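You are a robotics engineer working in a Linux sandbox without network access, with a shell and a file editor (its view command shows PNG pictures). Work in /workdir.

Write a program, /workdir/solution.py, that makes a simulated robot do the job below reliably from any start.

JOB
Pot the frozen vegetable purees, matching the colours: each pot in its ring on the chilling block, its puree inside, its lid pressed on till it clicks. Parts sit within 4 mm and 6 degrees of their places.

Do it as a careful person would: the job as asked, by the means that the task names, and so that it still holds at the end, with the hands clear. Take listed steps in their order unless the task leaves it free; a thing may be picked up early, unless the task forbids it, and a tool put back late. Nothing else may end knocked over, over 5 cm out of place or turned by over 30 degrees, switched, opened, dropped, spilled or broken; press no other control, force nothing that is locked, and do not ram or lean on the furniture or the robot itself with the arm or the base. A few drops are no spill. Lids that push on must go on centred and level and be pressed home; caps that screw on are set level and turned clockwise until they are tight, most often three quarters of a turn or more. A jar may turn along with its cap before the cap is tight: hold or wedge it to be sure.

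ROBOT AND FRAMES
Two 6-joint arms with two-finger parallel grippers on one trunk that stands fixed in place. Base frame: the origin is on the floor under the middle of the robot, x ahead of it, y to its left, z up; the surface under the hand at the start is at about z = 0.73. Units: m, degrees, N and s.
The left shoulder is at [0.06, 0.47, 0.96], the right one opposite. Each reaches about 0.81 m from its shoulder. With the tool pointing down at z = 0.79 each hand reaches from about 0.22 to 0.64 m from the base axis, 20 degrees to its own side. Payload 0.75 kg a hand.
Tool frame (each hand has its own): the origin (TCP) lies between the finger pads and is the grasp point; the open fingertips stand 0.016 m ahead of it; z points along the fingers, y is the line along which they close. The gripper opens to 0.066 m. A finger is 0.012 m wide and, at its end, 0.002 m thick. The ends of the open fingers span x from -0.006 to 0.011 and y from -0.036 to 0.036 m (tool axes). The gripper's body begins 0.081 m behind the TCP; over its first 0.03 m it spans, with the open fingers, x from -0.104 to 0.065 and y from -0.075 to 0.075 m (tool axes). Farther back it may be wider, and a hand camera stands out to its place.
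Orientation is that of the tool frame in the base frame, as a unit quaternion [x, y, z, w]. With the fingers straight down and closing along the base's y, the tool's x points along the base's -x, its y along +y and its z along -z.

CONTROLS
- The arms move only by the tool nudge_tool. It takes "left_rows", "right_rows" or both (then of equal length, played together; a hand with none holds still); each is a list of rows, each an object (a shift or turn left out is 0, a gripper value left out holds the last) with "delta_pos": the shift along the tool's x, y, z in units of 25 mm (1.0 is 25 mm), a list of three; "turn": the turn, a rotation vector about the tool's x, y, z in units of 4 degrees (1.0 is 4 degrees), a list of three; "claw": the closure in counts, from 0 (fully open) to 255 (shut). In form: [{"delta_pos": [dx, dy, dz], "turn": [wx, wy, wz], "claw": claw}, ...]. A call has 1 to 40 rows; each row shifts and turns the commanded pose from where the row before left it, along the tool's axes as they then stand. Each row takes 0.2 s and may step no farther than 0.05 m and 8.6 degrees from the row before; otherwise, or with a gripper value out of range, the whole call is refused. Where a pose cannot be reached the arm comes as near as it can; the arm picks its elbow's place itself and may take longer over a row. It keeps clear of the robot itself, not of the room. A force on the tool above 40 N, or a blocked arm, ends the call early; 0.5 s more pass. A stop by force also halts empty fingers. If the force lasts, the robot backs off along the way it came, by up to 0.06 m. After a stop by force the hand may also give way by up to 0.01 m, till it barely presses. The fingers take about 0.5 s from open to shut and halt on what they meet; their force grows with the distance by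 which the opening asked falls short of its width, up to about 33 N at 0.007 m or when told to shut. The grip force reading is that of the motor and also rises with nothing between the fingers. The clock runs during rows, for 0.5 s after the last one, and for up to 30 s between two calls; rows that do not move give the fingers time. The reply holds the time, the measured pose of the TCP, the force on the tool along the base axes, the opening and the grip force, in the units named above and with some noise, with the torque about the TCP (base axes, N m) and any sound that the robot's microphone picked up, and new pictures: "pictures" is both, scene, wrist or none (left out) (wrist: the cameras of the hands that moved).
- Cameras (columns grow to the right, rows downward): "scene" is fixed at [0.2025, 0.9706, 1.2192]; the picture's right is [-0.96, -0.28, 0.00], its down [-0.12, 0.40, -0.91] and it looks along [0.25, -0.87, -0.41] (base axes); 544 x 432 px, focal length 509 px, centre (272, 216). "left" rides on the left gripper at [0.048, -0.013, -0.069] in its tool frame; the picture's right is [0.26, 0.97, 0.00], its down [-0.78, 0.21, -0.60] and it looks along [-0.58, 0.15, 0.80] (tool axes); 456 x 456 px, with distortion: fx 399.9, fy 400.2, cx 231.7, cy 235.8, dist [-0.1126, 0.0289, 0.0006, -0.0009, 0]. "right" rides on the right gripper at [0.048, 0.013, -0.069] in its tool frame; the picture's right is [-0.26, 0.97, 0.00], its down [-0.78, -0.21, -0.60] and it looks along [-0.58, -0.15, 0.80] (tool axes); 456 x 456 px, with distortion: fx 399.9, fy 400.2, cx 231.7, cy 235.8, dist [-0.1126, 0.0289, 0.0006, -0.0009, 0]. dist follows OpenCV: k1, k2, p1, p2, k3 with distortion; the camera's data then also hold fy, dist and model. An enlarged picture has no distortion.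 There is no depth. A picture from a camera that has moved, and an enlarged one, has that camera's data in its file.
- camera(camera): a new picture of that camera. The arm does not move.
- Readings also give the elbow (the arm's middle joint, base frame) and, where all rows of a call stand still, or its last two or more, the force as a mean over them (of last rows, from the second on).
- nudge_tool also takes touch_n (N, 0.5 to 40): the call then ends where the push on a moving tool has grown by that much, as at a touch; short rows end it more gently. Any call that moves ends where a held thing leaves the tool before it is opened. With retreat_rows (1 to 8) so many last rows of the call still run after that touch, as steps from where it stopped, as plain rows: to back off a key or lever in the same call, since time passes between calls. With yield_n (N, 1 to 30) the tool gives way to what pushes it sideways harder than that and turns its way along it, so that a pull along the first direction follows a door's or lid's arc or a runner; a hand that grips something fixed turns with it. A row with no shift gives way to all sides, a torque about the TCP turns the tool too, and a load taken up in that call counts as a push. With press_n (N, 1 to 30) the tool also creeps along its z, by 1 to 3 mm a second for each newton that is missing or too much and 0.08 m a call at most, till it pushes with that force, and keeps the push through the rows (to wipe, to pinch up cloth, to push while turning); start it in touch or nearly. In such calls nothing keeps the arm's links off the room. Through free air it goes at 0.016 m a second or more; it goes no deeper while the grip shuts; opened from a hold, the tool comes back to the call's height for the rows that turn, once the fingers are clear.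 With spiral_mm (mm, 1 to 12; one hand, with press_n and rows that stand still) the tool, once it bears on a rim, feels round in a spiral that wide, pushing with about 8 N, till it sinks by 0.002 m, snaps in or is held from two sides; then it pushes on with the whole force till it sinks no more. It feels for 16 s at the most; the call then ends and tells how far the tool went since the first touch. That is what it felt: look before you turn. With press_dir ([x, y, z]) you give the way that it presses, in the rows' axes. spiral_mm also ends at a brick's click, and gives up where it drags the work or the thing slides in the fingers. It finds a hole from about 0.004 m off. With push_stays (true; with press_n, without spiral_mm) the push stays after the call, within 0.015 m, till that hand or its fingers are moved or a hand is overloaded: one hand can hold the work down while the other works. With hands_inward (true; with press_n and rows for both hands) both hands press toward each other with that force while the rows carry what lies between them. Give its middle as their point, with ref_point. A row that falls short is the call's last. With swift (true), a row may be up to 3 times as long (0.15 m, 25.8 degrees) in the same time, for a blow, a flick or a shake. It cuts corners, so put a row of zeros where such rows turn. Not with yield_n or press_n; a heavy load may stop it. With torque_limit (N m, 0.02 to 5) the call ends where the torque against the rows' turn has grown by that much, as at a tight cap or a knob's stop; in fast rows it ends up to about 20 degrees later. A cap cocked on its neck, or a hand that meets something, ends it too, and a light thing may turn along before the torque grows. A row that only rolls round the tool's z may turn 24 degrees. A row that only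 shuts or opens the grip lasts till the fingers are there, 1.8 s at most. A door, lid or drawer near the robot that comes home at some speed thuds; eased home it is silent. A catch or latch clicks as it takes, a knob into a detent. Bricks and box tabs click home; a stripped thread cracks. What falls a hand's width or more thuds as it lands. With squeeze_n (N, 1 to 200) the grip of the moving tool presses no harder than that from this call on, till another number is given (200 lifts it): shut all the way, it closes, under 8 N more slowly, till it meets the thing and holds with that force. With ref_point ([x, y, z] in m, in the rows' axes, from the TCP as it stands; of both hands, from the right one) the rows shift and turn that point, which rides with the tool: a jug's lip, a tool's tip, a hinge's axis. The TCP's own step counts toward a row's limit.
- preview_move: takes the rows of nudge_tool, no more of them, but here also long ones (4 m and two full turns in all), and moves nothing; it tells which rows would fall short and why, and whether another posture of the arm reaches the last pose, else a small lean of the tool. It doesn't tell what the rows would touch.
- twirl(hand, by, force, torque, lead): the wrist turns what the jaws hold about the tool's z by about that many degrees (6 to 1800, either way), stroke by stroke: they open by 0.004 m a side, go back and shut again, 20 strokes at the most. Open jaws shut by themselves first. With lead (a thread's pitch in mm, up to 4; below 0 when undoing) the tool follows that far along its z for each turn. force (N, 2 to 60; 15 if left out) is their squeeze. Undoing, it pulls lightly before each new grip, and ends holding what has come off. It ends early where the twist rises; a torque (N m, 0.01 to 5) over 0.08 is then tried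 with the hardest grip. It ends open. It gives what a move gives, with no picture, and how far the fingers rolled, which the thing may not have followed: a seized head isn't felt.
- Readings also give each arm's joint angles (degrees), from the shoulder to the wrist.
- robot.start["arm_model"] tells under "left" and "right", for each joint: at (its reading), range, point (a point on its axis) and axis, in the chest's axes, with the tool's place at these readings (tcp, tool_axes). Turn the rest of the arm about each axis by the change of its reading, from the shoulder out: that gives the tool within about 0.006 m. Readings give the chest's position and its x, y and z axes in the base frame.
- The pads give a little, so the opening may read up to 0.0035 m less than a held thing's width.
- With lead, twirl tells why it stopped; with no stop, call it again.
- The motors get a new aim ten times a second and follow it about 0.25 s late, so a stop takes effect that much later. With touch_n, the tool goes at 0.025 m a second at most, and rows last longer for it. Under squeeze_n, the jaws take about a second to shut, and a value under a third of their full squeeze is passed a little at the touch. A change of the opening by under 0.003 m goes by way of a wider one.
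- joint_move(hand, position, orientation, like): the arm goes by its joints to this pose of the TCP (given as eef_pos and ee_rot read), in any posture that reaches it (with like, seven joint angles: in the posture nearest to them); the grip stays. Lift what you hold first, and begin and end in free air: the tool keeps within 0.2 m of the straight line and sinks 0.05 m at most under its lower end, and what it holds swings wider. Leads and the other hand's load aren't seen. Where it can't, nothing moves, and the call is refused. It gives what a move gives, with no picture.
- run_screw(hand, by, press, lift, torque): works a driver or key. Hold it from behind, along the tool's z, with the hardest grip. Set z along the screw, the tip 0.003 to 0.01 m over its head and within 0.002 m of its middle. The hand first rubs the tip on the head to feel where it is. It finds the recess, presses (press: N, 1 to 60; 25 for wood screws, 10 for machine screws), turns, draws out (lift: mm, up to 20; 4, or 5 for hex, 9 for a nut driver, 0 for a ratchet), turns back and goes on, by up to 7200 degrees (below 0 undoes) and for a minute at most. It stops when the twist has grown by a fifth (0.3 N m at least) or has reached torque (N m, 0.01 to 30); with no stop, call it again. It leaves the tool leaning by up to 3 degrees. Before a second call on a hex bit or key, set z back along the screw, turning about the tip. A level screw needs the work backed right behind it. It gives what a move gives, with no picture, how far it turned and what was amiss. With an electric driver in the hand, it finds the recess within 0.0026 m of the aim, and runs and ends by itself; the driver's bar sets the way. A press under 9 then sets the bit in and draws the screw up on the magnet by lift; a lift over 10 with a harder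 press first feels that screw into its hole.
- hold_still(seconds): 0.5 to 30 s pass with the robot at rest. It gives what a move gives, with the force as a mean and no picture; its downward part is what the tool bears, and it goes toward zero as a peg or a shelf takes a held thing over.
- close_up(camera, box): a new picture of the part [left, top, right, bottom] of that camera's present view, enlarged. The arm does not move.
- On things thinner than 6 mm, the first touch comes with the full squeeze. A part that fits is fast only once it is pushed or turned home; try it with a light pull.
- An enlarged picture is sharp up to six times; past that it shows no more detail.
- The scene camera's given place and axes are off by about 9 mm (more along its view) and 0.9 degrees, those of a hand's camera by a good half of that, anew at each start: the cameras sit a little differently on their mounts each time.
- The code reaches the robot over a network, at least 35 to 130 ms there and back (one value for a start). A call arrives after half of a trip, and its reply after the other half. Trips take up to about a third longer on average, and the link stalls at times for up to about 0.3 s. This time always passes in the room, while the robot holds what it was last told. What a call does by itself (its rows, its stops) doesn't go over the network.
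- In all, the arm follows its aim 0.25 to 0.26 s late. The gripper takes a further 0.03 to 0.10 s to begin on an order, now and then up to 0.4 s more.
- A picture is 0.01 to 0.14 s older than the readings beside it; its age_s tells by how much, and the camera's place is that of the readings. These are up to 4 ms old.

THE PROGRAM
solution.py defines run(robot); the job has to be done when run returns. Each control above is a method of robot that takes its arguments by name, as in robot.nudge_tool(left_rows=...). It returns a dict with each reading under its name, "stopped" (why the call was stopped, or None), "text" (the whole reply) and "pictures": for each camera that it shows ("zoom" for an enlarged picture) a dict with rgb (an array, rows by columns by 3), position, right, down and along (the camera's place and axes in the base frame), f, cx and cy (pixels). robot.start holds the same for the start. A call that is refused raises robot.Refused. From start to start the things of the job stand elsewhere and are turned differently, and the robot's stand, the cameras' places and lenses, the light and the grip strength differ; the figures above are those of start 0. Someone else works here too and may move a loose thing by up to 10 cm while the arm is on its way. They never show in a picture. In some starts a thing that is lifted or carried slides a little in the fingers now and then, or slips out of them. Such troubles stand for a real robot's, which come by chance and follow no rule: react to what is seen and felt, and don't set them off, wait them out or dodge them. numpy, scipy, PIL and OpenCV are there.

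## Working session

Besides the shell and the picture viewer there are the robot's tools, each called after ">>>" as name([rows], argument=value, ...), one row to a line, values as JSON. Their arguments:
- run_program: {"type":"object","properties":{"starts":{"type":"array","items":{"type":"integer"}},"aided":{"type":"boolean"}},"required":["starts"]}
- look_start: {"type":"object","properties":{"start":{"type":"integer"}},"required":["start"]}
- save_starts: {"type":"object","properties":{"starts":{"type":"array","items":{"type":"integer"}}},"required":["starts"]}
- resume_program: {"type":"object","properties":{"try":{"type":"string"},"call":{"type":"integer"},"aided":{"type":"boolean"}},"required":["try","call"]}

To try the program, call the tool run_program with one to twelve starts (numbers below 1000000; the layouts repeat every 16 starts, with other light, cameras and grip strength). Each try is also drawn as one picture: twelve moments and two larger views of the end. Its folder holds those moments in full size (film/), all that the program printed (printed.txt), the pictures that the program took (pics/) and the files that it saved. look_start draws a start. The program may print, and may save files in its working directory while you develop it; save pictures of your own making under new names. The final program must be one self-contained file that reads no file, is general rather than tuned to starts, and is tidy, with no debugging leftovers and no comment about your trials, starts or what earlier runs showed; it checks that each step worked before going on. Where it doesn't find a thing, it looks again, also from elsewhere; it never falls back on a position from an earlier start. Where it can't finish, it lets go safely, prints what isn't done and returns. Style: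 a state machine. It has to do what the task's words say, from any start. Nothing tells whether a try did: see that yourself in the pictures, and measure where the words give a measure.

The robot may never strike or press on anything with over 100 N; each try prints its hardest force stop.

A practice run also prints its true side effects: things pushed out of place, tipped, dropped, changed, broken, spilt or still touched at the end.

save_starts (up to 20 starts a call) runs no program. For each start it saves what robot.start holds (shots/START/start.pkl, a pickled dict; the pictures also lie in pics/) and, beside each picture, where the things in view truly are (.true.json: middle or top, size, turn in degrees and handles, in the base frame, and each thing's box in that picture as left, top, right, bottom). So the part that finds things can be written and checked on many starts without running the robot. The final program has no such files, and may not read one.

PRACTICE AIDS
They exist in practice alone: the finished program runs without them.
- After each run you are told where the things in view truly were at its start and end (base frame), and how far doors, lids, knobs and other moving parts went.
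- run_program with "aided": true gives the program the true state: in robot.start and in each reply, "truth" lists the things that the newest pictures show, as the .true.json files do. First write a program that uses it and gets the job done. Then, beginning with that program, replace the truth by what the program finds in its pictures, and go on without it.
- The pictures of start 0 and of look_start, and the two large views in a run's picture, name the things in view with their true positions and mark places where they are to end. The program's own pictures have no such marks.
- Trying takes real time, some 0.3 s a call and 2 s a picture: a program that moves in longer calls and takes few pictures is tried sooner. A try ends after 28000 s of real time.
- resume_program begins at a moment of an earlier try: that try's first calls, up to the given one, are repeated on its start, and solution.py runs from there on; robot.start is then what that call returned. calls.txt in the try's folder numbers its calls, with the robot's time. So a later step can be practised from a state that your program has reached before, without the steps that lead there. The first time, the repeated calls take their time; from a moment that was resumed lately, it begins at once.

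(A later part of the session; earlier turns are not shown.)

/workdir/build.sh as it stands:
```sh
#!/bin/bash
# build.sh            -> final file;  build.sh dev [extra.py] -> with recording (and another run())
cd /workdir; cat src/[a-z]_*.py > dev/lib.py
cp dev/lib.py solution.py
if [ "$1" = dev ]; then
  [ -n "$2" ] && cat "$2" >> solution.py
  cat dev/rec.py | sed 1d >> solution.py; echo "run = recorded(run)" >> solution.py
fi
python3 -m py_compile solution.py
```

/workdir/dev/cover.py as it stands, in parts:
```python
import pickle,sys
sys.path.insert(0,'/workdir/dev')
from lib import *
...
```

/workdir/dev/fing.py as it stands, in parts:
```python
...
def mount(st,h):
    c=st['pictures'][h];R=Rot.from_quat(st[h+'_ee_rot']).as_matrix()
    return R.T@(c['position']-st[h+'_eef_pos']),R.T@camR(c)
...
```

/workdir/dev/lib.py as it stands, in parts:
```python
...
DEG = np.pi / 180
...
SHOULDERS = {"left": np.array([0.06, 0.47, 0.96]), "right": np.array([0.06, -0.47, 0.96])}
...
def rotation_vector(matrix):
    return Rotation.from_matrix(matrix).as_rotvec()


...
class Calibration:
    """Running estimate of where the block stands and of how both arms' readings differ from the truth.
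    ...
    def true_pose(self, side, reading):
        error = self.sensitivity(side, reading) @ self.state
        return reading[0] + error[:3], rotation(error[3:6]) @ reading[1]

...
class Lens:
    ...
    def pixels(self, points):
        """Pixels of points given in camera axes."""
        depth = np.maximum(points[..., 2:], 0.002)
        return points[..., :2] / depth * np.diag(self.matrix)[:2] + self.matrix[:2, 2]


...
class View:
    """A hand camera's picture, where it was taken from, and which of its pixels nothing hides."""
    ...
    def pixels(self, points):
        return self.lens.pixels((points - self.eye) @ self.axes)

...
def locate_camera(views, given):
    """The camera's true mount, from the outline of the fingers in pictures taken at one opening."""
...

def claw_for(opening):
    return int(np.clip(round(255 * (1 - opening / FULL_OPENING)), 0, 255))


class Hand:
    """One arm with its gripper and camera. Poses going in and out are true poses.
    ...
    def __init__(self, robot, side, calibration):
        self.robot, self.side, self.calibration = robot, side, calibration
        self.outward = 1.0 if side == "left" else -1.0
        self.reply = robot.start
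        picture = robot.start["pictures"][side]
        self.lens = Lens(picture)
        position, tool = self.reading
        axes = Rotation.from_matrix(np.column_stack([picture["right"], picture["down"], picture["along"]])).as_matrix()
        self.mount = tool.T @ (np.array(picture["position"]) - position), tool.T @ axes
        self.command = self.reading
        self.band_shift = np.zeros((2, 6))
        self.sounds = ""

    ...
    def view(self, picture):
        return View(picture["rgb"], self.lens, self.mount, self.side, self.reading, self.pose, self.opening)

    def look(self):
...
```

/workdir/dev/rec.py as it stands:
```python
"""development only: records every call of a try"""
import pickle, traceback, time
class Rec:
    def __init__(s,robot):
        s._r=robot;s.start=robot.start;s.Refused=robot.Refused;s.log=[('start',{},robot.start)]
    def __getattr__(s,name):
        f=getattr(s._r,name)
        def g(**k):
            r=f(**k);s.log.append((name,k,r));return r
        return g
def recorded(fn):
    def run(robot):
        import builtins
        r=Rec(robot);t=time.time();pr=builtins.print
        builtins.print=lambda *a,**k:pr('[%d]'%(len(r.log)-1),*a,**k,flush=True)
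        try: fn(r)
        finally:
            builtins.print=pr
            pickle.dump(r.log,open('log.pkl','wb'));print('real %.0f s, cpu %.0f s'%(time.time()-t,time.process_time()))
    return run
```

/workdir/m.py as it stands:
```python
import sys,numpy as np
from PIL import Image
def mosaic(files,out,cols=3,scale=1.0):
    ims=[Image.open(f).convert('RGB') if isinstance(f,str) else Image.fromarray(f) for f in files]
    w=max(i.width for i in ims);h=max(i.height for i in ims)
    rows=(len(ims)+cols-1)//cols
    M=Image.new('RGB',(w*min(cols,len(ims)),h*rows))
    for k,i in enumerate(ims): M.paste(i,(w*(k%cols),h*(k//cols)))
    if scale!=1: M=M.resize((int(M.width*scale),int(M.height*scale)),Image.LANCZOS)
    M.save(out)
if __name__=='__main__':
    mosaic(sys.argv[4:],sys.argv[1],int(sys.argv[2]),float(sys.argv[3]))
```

>>> run_program(starts=[1,2,3,4,5,6,7,8], aided=true)

```text
start 1: the program ran to its end; ended at 64 s after 36 calls; force stops 0; side effects: none; picture: runs/008_start1/film.png
truly, at the start (base frame, m): chilling block middle [0.53, 0.0, 0.74], turned -90.0 degrees; orange freezer pot middle [0.515, 0.498, 0.752], turned 25.0 degrees; frozen carrot puree middle [0.376, 0.006, 0.745], turned -96.0 degrees; green freezer pot middle [0.761, 0.351, 0.752], turned 53.0 degrees; frozen pea puree middle [0.374, -0.255, 0.75], turned -127.0 degrees; red freezer pot middle [0.539, 0.169, 0.761], turned -91.0 degrees; frozen tomato puree middle [0.369, 0.079, 0.745], turned -176.0 degrees; yellow freezer pot middle [0.649, 0.514, 0.752], turned 42.0 degrees; frozen pumpkin puree middle [0.621, 0.299, 0.754], turned -36.0 degrees; white freezer pot middle [0.53, 0.335, 0.761], turned -13.0 degrees; frozen potato puree middle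 [0.446, -0.35, 0.754], turned 52.0 degrees; purple freezer pot middle [0.438, 0.313, 0.761], turned -109.0 degrees; frozen beetroot puree middle [0.724, 0.258, 0.745], turned -23.0 degrees; orange pot lid middle [0.527, -0.429, 0.747], turned -25.0 degrees; green pot lid middle [0.718, -0.527, 0.738], turned 48.0 degrees; red pot lid middle [0.695, -0.278, 0.743], turned -8.0 degrees
truly, at the end (base frame, m): chilling block middle [0.53, 0.0, 0.74], turned -90.0 degrees; orange freezer pot middle [0.515, 0.498, 0.752], turned 25.0 degrees; frozen carrot puree middle [0.376, 0.006, 0.745], turned -96.0 degrees; green freezer pot middle [0.761, 0.351, 0.752], turned 53.0 degrees; frozen pea puree middle [0.374, -0.255, 0.75], turned -127.0 degrees; red freezer pot middle [0.539, 0.169, 0.761], turned -91.0 degrees; frozen tomato puree middle [0.369, 0.079, 0.745], turned -176.0 degrees; yellow freezer pot middle [0.649, 0.514, 0.752], turned 42.0 degrees; frozen pumpkin puree middle [0.621, 0.299, 0.754], turned -36.0 degrees; white freezer pot middle [0.53, 0.335, 0.761], turned -13.0 degrees; frozen potato puree middle [0.446, -0.35, 0.754], turned 52.0 degrees; purple freezer pot middle [0.438, 0.313, 0.761], turned -109.0 degrees; frozen beetroot puree middle [0.724, 0.258, 0.745], turned -23.0 degrees; orange pot lid middle [0.527, -0.429, 0.747], turned -25.0 degrees; green pot lid middle [0.718, -0.527, 0.738], turned 48.0 degrees; red pot lid middle [0.695, -0.278, 0.743], turned -8.0 degrees
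real 41 s, cpu 1 s

start 2: the program ran to its end; ended at 64 s after 36 calls; force stops 0; side effects: none; picture: runs/008_start2/film.png
truly, at the start (base frame, m): chilling block middle [0.555, 0.015, 0.74], turned -88.0 degrees; orange freezer pot middle [0.246, 0.306, 0.752], turned -13.0 degrees; frozen carrot puree middle [0.402, 0.035, 0.745], turned 12.0 degrees; green freezer pot middle [0.624, 0.52, 0.752], turned -95.0 degrees; frozen pea puree middle [0.338, -0.462, 0.745], turned 58.0 degrees; red freezer pot middle [0.514, 0.274, 0.761], turned 104.0 degrees; frozen tomato puree middle [0.637, 0.239, 0.754], turned 87.0 degrees; yellow freezer pot middle [0.639, 0.314, 0.761], turned 79.0 degrees; frozen pumpkin puree middle [0.519, 0.483, 0.745], turned 123.0 degrees; white freezer pot middle [0.748, 0.347, 0.752], turned -129.0 degrees; frozen potato puree middle [0.334, 0.02, 0.745], turned 21.0 degrees; purple freezer pot middle [0.368, 0.214, 0.756], turned -124.0 degrees; frozen beetroot puree middle [0.434, 0.414, 0.754], turned 97.0 degrees; orange pot lid middle [0.632, -0.557, 0.738], turned 91.0 degrees; green pot lid middle [0.399, -0.152, 0.743], turned 44.0 degrees; red pot lid middle [0.653, -0.405, 0.747], turned -114.0 degrees
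truly, at the end (base frame, m): chilling block middle [0.555, 0.015, 0.74], turned -88.0 degrees; orange freezer pot middle [0.246, 0.306, 0.752], turned -13.0 degrees; frozen carrot puree middle [0.402, 0.035, 0.745], turned 12.0 degrees; green freezer pot middle [0.624, 0.52, 0.752], turned -95.0 degrees; frozen pea puree middle [0.338, -0.462, 0.745], turned 58.0 degrees; red freezer pot middle [0.514, 0.274, 0.761], turned 104.0 degrees; frozen tomato puree middle [0.637, 0.239, 0.754], turned 87.0 degrees; yellow freezer pot middle [0.639, 0.314, 0.761], turned 79.0 degrees; frozen pumpkin puree middle [0.519, 0.483, 0.745], turned 123.0 degrees; white freezer pot middle [0.748, 0.347, 0.752], turned -129.0 degrees; frozen potato puree middle [0.334, 0.02, 0.745], turned 21.0 degrees; purple freezer pot middle [0.368, 0.214, 0.756], turned -124.0 degrees; frozen beetroot puree middle [0.434, 0.414, 0.754], turned 97.0 degrees; orange pot lid middle [0.632, -0.557, 0.738], turned 91.0 degrees; green pot lid middle [0.399, -0.152, 0.743], turned 44.0 degrees; red pot lid middle [0.653, -0.405, 0.747], turned -114.0 degrees
real 41 s, cpu 1 s

start 3: the program ran to its end; ended at 66 s after 36 calls; force stops 0; side effects: none; picture: runs/008_start3/film.png
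truly, at the start (base frame, m): chilling block middle [0.524, 0.006, 0.74], turned -81.0 degrees; orange freezer pot middle [0.547, 0.463, 0.757], turned 108.0 degrees; frozen carrot puree middle [0.367, -0.166, 0.745], turned -80.0 degrees; green freezer pot middle [0.339, 0.248, 0.752], turned 126.0 degrees; frozen pea puree middle [0.458, -0.51, 0.745], turned 18.0 degrees; red freezer pot middle [0.298, 0.029, 0.752], turned -12.0 degrees; frozen tomato puree middle [0.561, 0.208, 0.754], turned 115.0 degrees; yellow freezer pot middle [0.737, 0.304, 0.752], turned -150.0 degrees; frozen pumpkin puree middle [0.375, 0.404, 0.75], turned -3.0 degrees; white freezer pot middle [0.78, 0.427, 0.752], turned 108.0 degrees; frozen potato puree middle [0.374, -0.047, 0.745], turned -56.0 degrees; purple freezer pot middle [0.489, 0.237, 0.761], turned -66.0 degrees; frozen beetroot puree middle [0.325, 0.121, 0.745], turned 138.0 degrees; orange pot lid middle [0.643, -0.515, 0.738], turned 45.0 degrees; green pot lid middle [0.613, -0.389, 0.747], turned -163.0 degrees; red pot lid middle [0.332, -0.282, 0.738], turned -112.0 degrees
truly, at the end (base frame, m): chilling block middle [0.524, 0.006, 0.74], turned -81.0 degrees; orange freezer pot middle [0.547, 0.463, 0.757], turned 108.0 degrees; frozen carrot puree middle [0.367, -0.166, 0.745], turned -80.0 degrees; green freezer pot middle [0.339, 0.248, 0.752], turned 126.0 degrees; frozen pea puree middle [0.458, -0.51, 0.745], turned 18.0 degrees; red freezer pot middle [0.298, 0.029, 0.752], turned -12.0 degrees; frozen tomato puree middle [0.561, 0.208, 0.754], turned 115.0 degrees; yellow freezer pot middle [0.737, 0.304, 0.752], turned -150.0 degrees; frozen pumpkin puree middle [0.375, 0.404, 0.75], turned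 -3.0 degrees; white freezer pot middle [0.78, 0.427, 0.752], turned 108.0 degrees; frozen potato puree middle [0.374, -0.047, 0.745], turned -56.0 degrees; purple freezer pot middle [0.489, 0.237, 0.761], turned -66.0 degrees; frozen beetroot puree middle [0.325, 0.121, 0.745], turned 138.0 degrees; orange pot lid middle [0.643, -0.515, 0.738], turned 45.0 degrees; green pot lid middle [0.613, -0.389, 0.747], turned -163.0 degrees; red pot lid middle [0.332, -0.282, 0.738], turned -112.0 degrees
real 42 s, cpu 1 s

start 4: the program ran to its end; ended at 64 s after 36 calls; force stops 0; side effects: none; picture: runs/008_start4/film.png
truly, at the start (base frame, m): chilling block middle [0.546, -0.009, 0.74], turned -96.0 degrees; orange freezer pot middle [0.713, 0.427, 0.752], turned -134.0 degrees; frozen carrot puree middle [0.44, -0.246, 0.754], turned 107.0 degrees; green freezer pot middle [0.608, 0.334, 0.761], turned -23.0 degrees; frozen pea puree middle [0.362, -0.128, 0.745], turned -83.0 degrees; red freezer pot middle [0.301, 0.38, 0.752], turned 88.0 degrees; frozen tomato puree middle [0.566, 0.515, 0.745], turned 140.0 degrees; yellow freezer pot middle [0.474, 0.254, 0.761], turned 76.0 degrees; frozen pumpkin puree middle [0.491, 0.334, 0.754], turned 70.0 degrees; white freezer pot middle [0.352, 0.298, 0.757], turned -39.0 degrees; frozen potato puree middle [0.408, -0.489, 0.745], turned -62.0 degrees; purple freezer pot middle [0.453, 0.419, 0.761], turned 79.0 degrees; frozen beetroot puree middle [0.37, -0.012, 0.745], turned -87.0 degrees; orange pot lid middle [0.621, -0.515, 0.738], turned 81.0 degrees; green pot lid middle [0.337, -0.252, 0.738], turned 45.0 degrees; red pot lid middle [0.621, -0.248, 0.747], turned -61.0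 degrees
truly, at the end (base frame, m): chilling block middle [0.546, -0.009, 0.74], turned -96.0 degrees; orange freezer pot middle [0.713, 0.427, 0.752], turned -134.0 degrees; frozen carrot puree middle [0.44, -0.246, 0.754], turned 107.0 degrees; green freezer pot middle [0.608, 0.334, 0.761], turned -23.0 degrees; frozen pea puree middle [0.362, -0.128, 0.745], turned -83.0 degrees; red freezer pot middle [0.301, 0.38, 0.752], turned 88.0 degrees; frozen tomato puree middle [0.566, 0.515, 0.745], turned 140.0 degrees; yellow freezer pot middle [0.474, 0.254, 0.761], turned 76.0 degrees; frozen pumpkin puree middle [0.491, 0.334, 0.754], turned 70.0 degrees; white freezer pot middle [0.352, 0.298, 0.757], turned -39.0 degrees; frozen potato puree middle [0.408, -0.489, 0.745], turned -62.0 degrees; purple freezer pot middle [0.453, 0.419, 0.761], turned 79.0 degrees; frozen beetroot puree middle [0.37, -0.012, 0.745], turned -87.0 degrees; orange pot lid middle [0.621, -0.515, 0.738], turned 81.0 degrees; green pot lid middle [0.337, -0.252, 0.738], turned 45.0 degrees; red pot lid middle [0.621, -0.248, 0.747], turned -61.0 degrees
real 41 s, cpu 1 s

start 5: the program ran to its end; ended at 64 s after 36 calls; force stops 0; side effects: none; picture: runs/008_start5/film.png
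truly, at the start (base frame, m): chilling block middle [0.553, 0.009, 0.74], turned -97.0 degrees; orange freezer pot middle [0.587, 0.296, 0.761], turned 10.0 degrees; frozen carrot puree middle [0.4, 0.099, 0.745], turned -123.0 degrees; green freezer pot middle [0.759, 0.282, 0.752], turned -37.0 degrees; frozen pea puree middle [0.375, -0.203, 0.75], turned 2.0 degrees; red freezer pot middle [0.425, 0.492, 0.752], turned -103.0 degrees; frozen tomato puree middle [0.618, 0.504, 0.745], turned 22.0 degrees; yellow freezer pot middle [0.479, 0.215, 0.761], turned 49.0 degrees; frozen pumpkin puree middle [0.299, 0.361, 0.745], turned -3.0 degrees; white freezer pot middle [0.73, 0.382, 0.752], turned -46.0 degrees; frozen potato puree middle [0.557, -0.169, 0.754], turned -132.0 degrees; purple freezer pot middle [0.288, 0.172, 0.752], turned 18.0 degrees; frozen beetroot puree middle [0.33, -0.007, 0.745], turned -109.0 degrees; orange pot lid middle [0.544, -0.392, 0.747], turned -126.0 degrees; green pot lid middle [0.543, -0.5, 0.738], turned -58.0 degrees; red pot lid middle [0.376, -0.112, 0.738], turned -104.0 degrees
truly, at the end (base frame, m): chilling block middle [0.553, 0.009, 0.74], turned -97.0 degrees; orange freezer pot middle [0.587, 0.296, 0.761], turned 10.0 degrees; frozen carrot puree middle [0.4, 0.099, 0.745], turned -123.0 degrees; green freezer pot middle [0.759, 0.282, 0.752], turned -37.0 degrees; frozen pea puree middle [0.375, -0.203, 0.75], turned 2.0 degrees; red freezer pot middle [0.425, 0.492, 0.752], turned -103.0 degrees; frozen tomato puree middle [0.618, 0.504, 0.745], turned 22.0 degrees; yellow freezer pot middle [0.479, 0.215, 0.761], turned 49.0 degrees; frozen pumpkin puree middle [0.299, 0.361, 0.745], turned -3.0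 degrees; white freezer pot middle [0.73, 0.382, 0.752], turned -46.0 degrees; frozen potato puree middle [0.557, -0.169, 0.754], turned -132.0 degrees; purple freezer pot middle [0.288, 0.172, 0.752], turned 18.0 degrees; frozen beetroot puree middle [0.33, -0.007, 0.745], turned -109.0 degrees; orange pot lid middle [0.544, -0.392, 0.747], turned -126.0 degrees; green pot lid middle [0.543, -0.5, 0.738], turned -58.0 degrees; red pot lid middle [0.376, -0.112, 0.738], turned -104.0 degrees
real 42 s, cpu 1 s

start 6: the program ran to its end; ended at 64 s after 36 calls; force stops 0; side effects: none; picture: runs/008_start6/film.png
truly, at the start (base frame, m): chilling block middle [0.48, -0.002, 0.74], turned 0.0 degrees; orange freezer pot middle [0.323, 0.17, 0.752], turned 26.0 degrees; frozen carrot puree middle [0.368, -0.507, 0.745], turned -98.0 degrees; green freezer pot middle [0.759, 0.411, 0.752], turned 87.0 degrees; frozen pea puree middle [0.352, -0.391, 0.745], turned -21.0 degrees; red freezer pot middle [0.449, 0.431, 0.761], turned 102.0 degrees; frozen tomato puree middle [0.603, 0.414, 0.754], turned -85.0 degrees; yellow freezer pot middle [0.522, 0.31, 0.761], turned 12.0 degrees; frozen pumpkin puree middle [0.296, 0.254, 0.745], turned 44.0 degrees; white freezer pot middle [0.541, 0.436, 0.761], turned -173.0 degrees; frozen potato puree middle [0.45, -0.274, 0.754], turned 75.0 degrees; purple freezer pot middle [0.689, 0.32, 0.757], turned -2.0 degrees; frozen beetroot puree middle [0.317, 0.326, 0.745], turned -85.0 degrees; orange pot lid middle [0.728, -0.463, 0.738], turned -70.0 degrees; green pot lid middle [0.558, -0.506, 0.738], turned -25.0 degrees; red pot lid middle [0.473, -0.151, 0.744], turned 160.0 degrees
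truly, at the end (base frame, m): chilling block middle [0.48, -0.002, 0.74], turned 0.0 degrees; orange freezer pot middle [0.323, 0.17, 0.752], turned 26.0 degrees; frozen carrot puree middle [0.368, -0.507, 0.745], turned -98.0 degrees; green freezer pot middle [0.759, 0.411, 0.752], turned 87.0 degrees; frozen pea puree middle [0.352, -0.391, 0.745], turned -21.0 degrees; red freezer pot middle [0.449, 0.431, 0.761], turned 102.0 degrees; frozen tomato puree middle [0.603, 0.414, 0.754], turned -85.0 degrees; yellow freezer pot middle [0.522, 0.31, 0.761], turned 12.0 degrees; frozen pumpkin puree middle [0.296, 0.254, 0.745], turned 44.0 degrees; white freezer pot middle [0.541, 0.436, 0.761], turned -173.0 degrees; frozen potato puree middle [0.45, -0.274, 0.754], turned 75.0 degrees; purple freezer pot middle [0.689, 0.32, 0.757], turned -2.0 degrees; frozen beetroot puree middle [0.317, 0.326, 0.745], turned -85.0 degrees; orange pot lid middle [0.728, -0.463, 0.738], turned -70.0 degrees; green pot lid middle [0.558, -0.506, 0.738], turned -25.0 degrees; red pot lid middle [0.473, -0.151, 0.744], turned 160.0 degrees
real 41 s, cpu 1 s

start 7: the program ran to its end; ended at 62 s after 36 calls; force stops 0; side effects: none; picture: runs/008_start7/film.png
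truly, at the start (base frame, m): chilling block middle [0.507, 0.008, 0.74], turned -94.0 degrees; orange freezer pot middle [0.516, 0.366, 0.761], turned -61.0 degrees; frozen carrot puree middle [0.507, -0.336, 0.754], turned 63.0 degrees; green freezer pot middle [0.56, 0.472, 0.756], turned -167.0 degrees; frozen pea puree middle [0.466, -0.417, 0.754], turned 85.0 degrees; red freezer pot middle [0.329, 0.134, 0.752], turned 107.0 degrees; frozen tomato puree middle [0.76, 0.372, 0.745], turned 179.0 degrees; yellow freezer pot middle [0.668, 0.468, 0.757], turned -104.0 degrees; frozen pumpkin puree middle [0.43, 0.348, 0.754], turned -59.0 degrees; white freezer pot middle [0.371, 0.427, 0.758], turned 47.0 degrees; frozen potato puree middle [0.277, -0.278, 0.745], turned -82.0 degrees; purple freezer pot middle [0.719, 0.279, 0.752], turned 42.0 degrees; frozen beetroot puree middle [0.472, 0.203, 0.754], turned -153.0 degrees; orange pot lid middle [0.766, -0.364, 0.738], turned 152.0 degrees; green pot lid middle [0.36, -0.197, 0.738], turned -150.0 degrees; red pot lid middle [0.615, -0.394, 0.747], turned -163.0 degrees
truly, at the end (base frame, m): chilling block middle [0.507, 0.008, 0.74], turned -94.0 degrees; orange freezer pot middle [0.516, 0.366, 0.761], turned -61.0 degrees; frozen carrot puree middle [0.507, -0.336, 0.754], turned 63.0 degrees; green freezer pot middle [0.56, 0.472, 0.756], turned -167.0 degrees; frozen pea puree middle [0.466, -0.417, 0.754], turned 85.0 degrees; red freezer pot middle [0.329, 0.134, 0.752], turned 107.0 degrees; frozen tomato puree middle [0.76, 0.372, 0.745], turned 179.0 degrees; yellow freezer pot middle [0.668, 0.468, 0.757], turned -104.0 degrees; frozen pumpkin puree middle [0.43, 0.348, 0.754], turned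 -59.0 degrees; white freezer pot middle [0.371, 0.427, 0.758], turned 47.0 degrees; frozen potato puree middle [0.277, -0.278, 0.745], turned -82.0 degrees; purple freezer pot middle [0.719, 0.279, 0.752], turned 42.0 degrees; frozen beetroot puree middle [0.472, 0.203, 0.754], turned -153.0 degrees; orange pot lid middle [0.766, -0.364, 0.738], turned 152.0 degrees; green pot lid middle [0.36, -0.197, 0.738], turned -150.0 degrees; red pot lid middle [0.615, -0.394, 0.747], turned -163.0 degrees
real 40 s, cpu 1 s

start 8: the program ran to its end; ended at 63 s after 36 calls; force stops 0; side effects: none; picture: runs/008_start8/film.png
truly, at the start (base frame, m): chilling block middle [0.448, -0.003, 0.74], turned 99.0 degrees; orange freezer pot middle [0.376, 0.389, 0.758], turned 96.0 degrees; frozen carrot puree middle [0.647, -0.374, 0.754], turned -7.0 degrees; green freezer pot middle [0.693, 0.361, 0.756], turned 158.0 degrees; frozen pea puree middle [0.45, -0.332, 0.754], turned 21.0 degrees; red freezer pot middle [0.421, 0.507, 0.752], turned -140.0 degrees; frozen tomato puree middle [0.319, 0.224, 0.745], turned -73.0 degrees; yellow freezer pot middle [0.775, 0.436, 0.752], turned -67.0 degrees; frozen pumpkin puree middle [0.601, 0.519, 0.745], turned 92.0 degrees; white freezer pot middle [0.523, 0.509, 0.752], turned -9.0 degrees; frozen potato puree middle [0.29, -0.154, 0.745], turned -156.0 degrees; purple freezer pot middle [0.518, 0.41, 0.761], turned 109.0 degrees; frozen beetroot puree middle [0.61, 0.287, 0.754], turned 29.0 degrees; orange pot lid middle [0.547, -0.354, 0.747], turned 81.0 degrees; green pot lid middle [0.612, -0.024, 0.738], turned 58.0 degrees; red pot lid middle [0.612, 0.111, 0.738], turned -107.0 degrees
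truly, at the end (base frame, m): chilling block middle [0.448, -0.003, 0.74], turned 99.0 degrees; orange freezer pot middle [0.376, 0.389, 0.758], turned 96.0 degrees; frozen carrot puree middle [0.647, -0.374, 0.754], turned -7.0 degrees; green freezer pot middle [0.693, 0.361, 0.756], turned 158.0 degrees; frozen pea puree middle [0.45, -0.332, 0.754], turned 21.0 degrees; red freezer pot middle [0.421, 0.507, 0.752], turned -140.0 degrees; frozen tomato puree middle [0.319, 0.224, 0.745], turned -73.0 degrees; yellow freezer pot middle [0.775, 0.436, 0.752], turned -67.0 degrees; frozen pumpkin puree middle [0.601, 0.519, 0.745], turned 92.0 degrees; white freezer pot middle [0.523, 0.509, 0.752], turned -9.0 degrees; frozen potato puree middle [0.29, -0.154, 0.745], turned -156.0 degrees; purple freezer pot middle [0.518, 0.41, 0.761], turned 109.0 degrees; frozen beetroot puree middle [0.61, 0.287, 0.754], turned 29.0 degrees; orange pot lid middle [0.547, -0.354, 0.747], turned 81.0 degrees; green pot lid middle [0.612, -0.024, 0.738], turned 58.0 degrees; red pot lid middle [0.612, 0.111, 0.738], turned -107.0 degrees
real 39 s, cpu 2 s
```

```bash
cd /workdir; python3 - <<'E'
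import pickle,numpy as np
for s in (2,4,8):
    l=pickle.load(open(f'runs/005_start{s}/log.pkl','rb'))
    print(s,len(l))
    for i,(t,r) in enumerate(l):
        if r.get('pictures'):
            print('  ',i,t if isinstance(t,str) else t[:2],list(r['pictures']),[k for k in r if 'eef' in k][:1], r.get('left_opening'),r.get('right_opening'))
    if s==2: print(l[0][1]['truth'][0] if 'truth' in l[0][1] else None)
    break
l=pickle.load(open('runs/008_start1/log.pkl','rb'));print(l[0][2]['truth'][1]);print(l[4][0],l[4][2].keys())
E
```

```text
2 45
   0 start ['scene', 'right', 'left'] ['left_eef_pos'] 0.066 0.066
   3 ('left', 'finger') ['left'] ['left_eef_pos'] 0.066 0.066
   4 ('left', 'finger') ['left'] ['left_eef_pos'] 0.058 0.066
   5 ('left', 'finger') ['left'] ['left_eef_pos'] 0.0499 0.066
   6 ('left', 'finger') ['left'] ['left_eef_pos'] 0.04 0.066
   7 ('left', 'finger') ['left'] ['left_eef_pos'] 0.0301 0.066
   10 ('left', 'frozen carrot puree') ['left'] ['left_eef_pos'] 0.066 0.066
   11 ('left', 'frozen carrot puree') ['left'] ['left_eef_pos'] 0.066 0.066
   14 ('left', 'red freezer pot') ['left'] ['left_eef_pos'] 0.066 0.066
   15 ('left', 'red freezer pot') ['left'] ['left_eef_pos'] 0.066 0.066
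   18 ('left', 'frozen potato puree') ['left'] ['left_eef_pos'] 0.066 0.066
   19 ('left', 'frozen potato puree') ['left'] ['left_eef_pos'] 0.066 0.066
   22 ('left', 'purple freezer pot') ['left'] ['left_eef_pos'] 0.066 0.066
   23 ('left', 'purple freezer pot') ['left'] ['left_eef_pos'] 0.066 0.066
   26 ('right', 'finger') ['right'] ['left_eef_pos'] 0.066 0.066
   27 ('right', 'finger') ['right'] ['left_eef_pos'] 0.066 0.058
   28 ('right', 'finger') ['right'] ['left_eef_pos'] 0.066 0.0499
   29 ('right', 'finger') ['right'] ['left_eef_pos'] 0.066 0.04
   30 ('right', 'finger') ['right'] ['left_eef_pos'] 0.066 0.0301
   33 ('right', 'orange pot lid') ['right'] ['left_eef_pos'] 0.066 0.066
   34 ('right', 'orange pot lid') ['right'] ['left_eef_pos'] 0.066 0.066
   37 ('right', 'red pot lid') ['right'] ['left_eef_pos'] 0.066 0.066
   38 ('right', 'red pot lid') ['right'] ['left_eef_pos'] 0.066 0.066
   41 ('scene', 'zoom') ['zoom'] [] None None
   42 ('scene', 'zoom') ['zoom'] [] None None
   43 ('scene', 'zoom') ['zoom'] [] None None
   44 ('scene', 'zoom') ['zoom'] [] None None
{'name': 'chilling block', 'centre': [0.555, 0.015, 0.74], 'size': [0.25, 0.17, 0.02], 'yaw': -88.0, 'tilt': 0, 'foot_top_z': [0.73, 0.75]}
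{'name': 'orange freezer pot', 'centre': [0.515, 0.498, 0.752], 'size': [0.051, 0.051, 0.044], 'yaw': 25.0, 'tilt': 0, 'foot_top_z': [0.73, 0.774]}
camera dict_keys(['stopped', 'text', 'taken', 'truth', 'pictures'])
```

```bash
cd /workdir; python3 - <<'E'
import pickle,numpy as np
from m import mosaic
l=pickle.load(open('runs/005_start2/log.pkl','rb'))
ims=[list(l[i][1]['pictures'].values())[0]['rgb'] for i in (10,11,14,15,18,23,33,34)]
mosaic(ims,'v/a.png',4,0.9)
print(l[10][0])
l=pickle.load(open('runs/008_start1/log.pkl','rb'));print(l[4][2]['text'],l[4][2]['taken'],{k:v for k,v in l[4][2]['pictures']['left'].items() if k!='rgb'})
E
```

```text
('left', 'frozen carrot puree', array([0.35951702, 0.06136657, 0.815     ]), array([[ 0.72055227, -0.52733142,  0.45025103],
       [-0.44720241, -0.84965968, -0.27944308],
       [ 0.52991926,  0.        , -0.8480481 ]]))
taken  {'position': array([0.3763, 0.5849, 1.1482]), 'right': array([ 0.7564, -0.6383,  0.1434]), 'down': array([-0.6494, -0.7589,  0.0475]), 'along': array([ 0.0785, -0.1291, -0.9886]), 'f': 399.9, 'cx': 231.7, 'cy': 235.8, 'fy': 400.2, 'dist': array([-0.1126,  0.0289,  0.0006, -0.0009,  0.    ]), 'model': 'radial', 'age_s': 0.023}
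```

View /workdir/v/a.png

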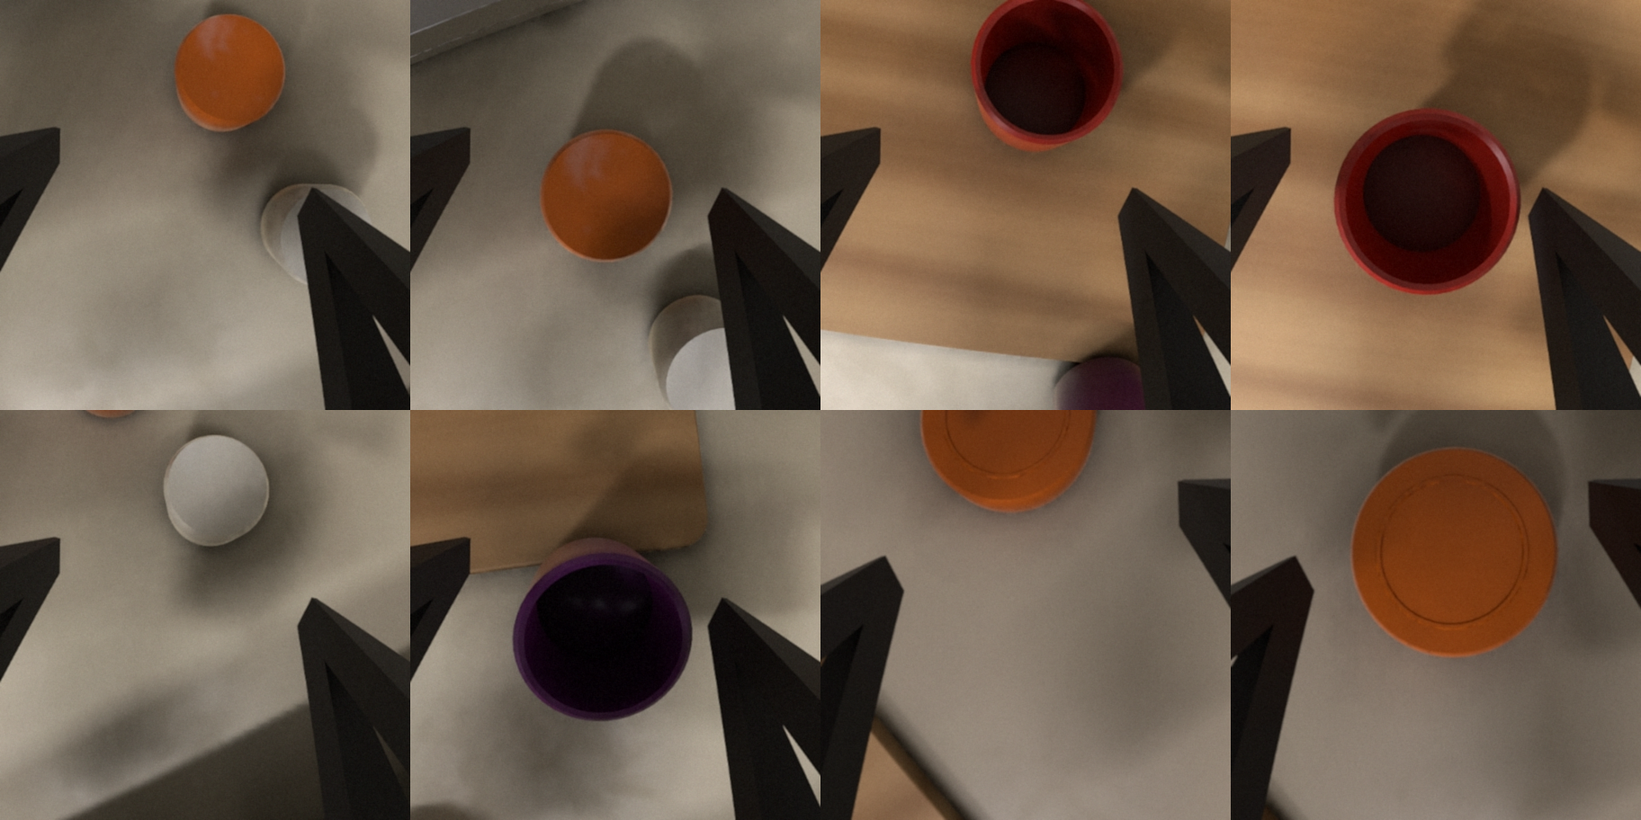

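```bash
cd /workdir; python3 - <<'E'
import re
p='src/d_hand.py';s=open(p).read()
s=s.replace('''        position, tool = self.reading
        axes = Rotation.from_matrix(np.column_stack([picture["right"], picture["down"], picture["along"]])).as_matrix()
        self.mount = tool.T @ (np.array(picture["position"]) - position), tool.T @ axes
''','''        (position, tool), (eye, axes) = self.reading, camera_pose(picture)
        self.mount = self.given_mount = tool.T @ (eye - position), tool.T @ axes
''')
s=s.replace('''        return View(picture["rgb"], self.lens, self.mount, self.side, self.reading, self.pose, self.opening)
''','''        eye, axes = camera_pose(picture)
        tool = axes @ self.given_mount[1].T
        reading = eye - tool @ self.given_mount[0], tool
        return View(picture["rgb"], self.lens, self.mount, self.side, reading,
                    self.calibration.true_pose(self.side, reading), self.opening)
''')
s=s.replace('''def claw_for(''','''def camera_pose(picture):
    axes = np.column_stack([picture["right"], picture["down"], picture["along"]])
    return np.array(picture["position"], float), Rotation.from_matrix(axes).as_matrix()


def claw_for(''')
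open(p,'w').write(s)
E
./build.sh
cat > dev/off.py <<'E'
import pickle,sys,glob,json,time
sys.path.insert(0,'/workdir/dev');sys.path.insert(0,'/workdir')
from lib import *
import lib
from m import mosaic
np.set_printoptions(precision=2,suppress=True,linewidth=200)
class Off:
    def __init__(s,path):
        s.log=pickle.load(open(path,'rb'));s.start=s.log[0][2]
        s.cal=Calibration();s.H={k:Hand(s,k,s.cal) for k in SHOULDERS}
        s.pics=[];last=s.start;s.truth={}
        for i,(m,k,r) in enumerate(s.log):
            if 'left_eef_pos' in r: last=r
            for t in r.get('truth',[]): s.truth.setdefault(t['name'],t)
            if i:
                for side,p in (r.get('pictures') or {}).items():
                    if side in SHOULDERS: s.pics.append((i,side,p,last))
    def view(s,k):
        i,side,p,last=s.pics[k];h=s.H[side];h.reply=last;return h.view(p)
    def at(s,call): return s.view([p[0] for p in s.pics].index(call))
    def locate(s,n=7):
        out={}
        for side,h in s.H.items():
            V=[s.view(k) for k,p in enumerate(s.pics) if p[1]==side][:n]
            h.mount,out[side]=locate_camera(V,h.given_mount)
        return out
def draw(view,curves,col=(255,0,255),im=None,z=1):
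    if im is None: im=cv2.resize(np.clip(view.rgb,0,255).astype(np.uint8),None,fx=z,fy=z,interpolation=cv2.INTER_CUBIC)
    for P in curves:
        px=view.pixels(P)
        for p in ((px+.5)*z-.5).round().astype(int):
            if 0<=p[0]<im.shape[1] and 0<=p[1]<im.shape[0]: im[p[1],p[0]]=col
    return im
E
cat > dev/t_cam.py <<'E'
from off import *
M=pickle.load(open('/workdir/dev/mounts.pkl','rb'))
for s in range(1,9):
    o=Off(f'/workdir/runs/008_start{s}/log.pkl');t=time.time();sup=o.locate()
    for side,h in o.H.items():
        print(s,side,'%.2f'%sup[side],(h.mount[0]-h.given_mount[0])*1000,rotation_vector(h.mount[1]@h.given_mount[1].T)/DEG, *( [(h.mount[0]-M[s,side][0])*1000,rotation_vector(h.mount[1]@M[s,side][1].T)/DEG] if (s,side) in M else []),'%.1fs'%(time.time()-t))
E
cd dev; python3 t_cam.py
```

```text
1 left 0.99 [ 2.29 -2.32  0.72] [-0.53 -0.19  0.46] [-0.23 -0.04  1.01] [-0.   -0.05 -0.02] 1.2s
1 right 0.98 [ 11.96  -0.74 -20.73] [ 0.3  -0.15  0.22] [-0.25  0.13  1.08] [ 0.07 -0.03  0.02] 1.2s
2 left 0.99 [2.7  4.64 5.25] [-0.16 -0.06 -0.23] [-0.13 -0.23  1.04] [-0.09 -0.15 -0.08] 1.2s
2 right 0.99 [-13.98  -3.6   10.92] [0.47 0.1  0.14] [-0.14  0.02  1.04] [ 0.01 -0.14 -0.03] 1.2s
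3 left 0.99 [-0.87  1.53  2.4 ] [ 0.01  0.03 -0.07] [-0.22  0.07  0.98] [ 0.04 -0.04  0.02] 1.2s
3 right 0.99 [-3.87  5.8   5.25] [-0.11 -0.71  0.01] [-0.24  0.05  0.99] [ 0.02 -0.04 -0.  ] 1.2s
4 left 0.99 [-0.65 -6.43 -3.94] [0.02 0.15 0.02] [-0.17 -0.12  1.07] [-0.03 -0.11 -0.03] 1.1s
4 right 0.99 [ 3.91  0.49 -9.77] [-0.15  0.05  0.24] [-0.14  0.01  1.04] [-0.   -0.1  -0.02] 1.1s
5 left 0.99 [-2.29  0.22  1.14] [-0.35  0.08  0.06] [-0.17  0.    1.03] [ 0.01 -0.11  0.  ] 1.3s
5 right 0.99 [-4.17  1.74 -3.14] [-0.17 -0.39  0.11] [-0.19  0.03  1.11] [ 0.03 -0.1  -0.02] 1.3s
6 left 0.99 [-5.47  1.15  5.74] [ 0.45 -0.66  0.15] [-0.31 -0.07  0.95] [-0.03  0.01 -0.02] 1.4s
6 right 0.99 [0.61 1.6  1.08] [-0.54 -0.18 -0.18] [-0.31  0.08  0.97] [0.03 0.01 0.02] 1.4s
7 left 0.99 [ 4.53  7.09 -9.97] [-0.86  0.07  0.17] [-0.31  0.1   0.92] [0.06 0.03 0.02] 1.2s
7 right 0.98 [-1.04 -3.84  0.49] [-0.15 -0.05 -0.03] [-0.28 -0.06  0.99] [-0.04 -0.01 -0.02] 1.2s
8 left 0.98 [ 3.01  0.06 -0.13] [ 0.25  0.12 -0.21] [-0.23 -0.18  1.03] [-0.08 -0.06 -0.05] 1.1s
8 right 0.99 [-0.46 -0.02 -4.69] [ 0.23 -0.   -0.23] [-0.22  0.06  1.02] [ 0.02 -0.06  0.  ] 1.1s
```

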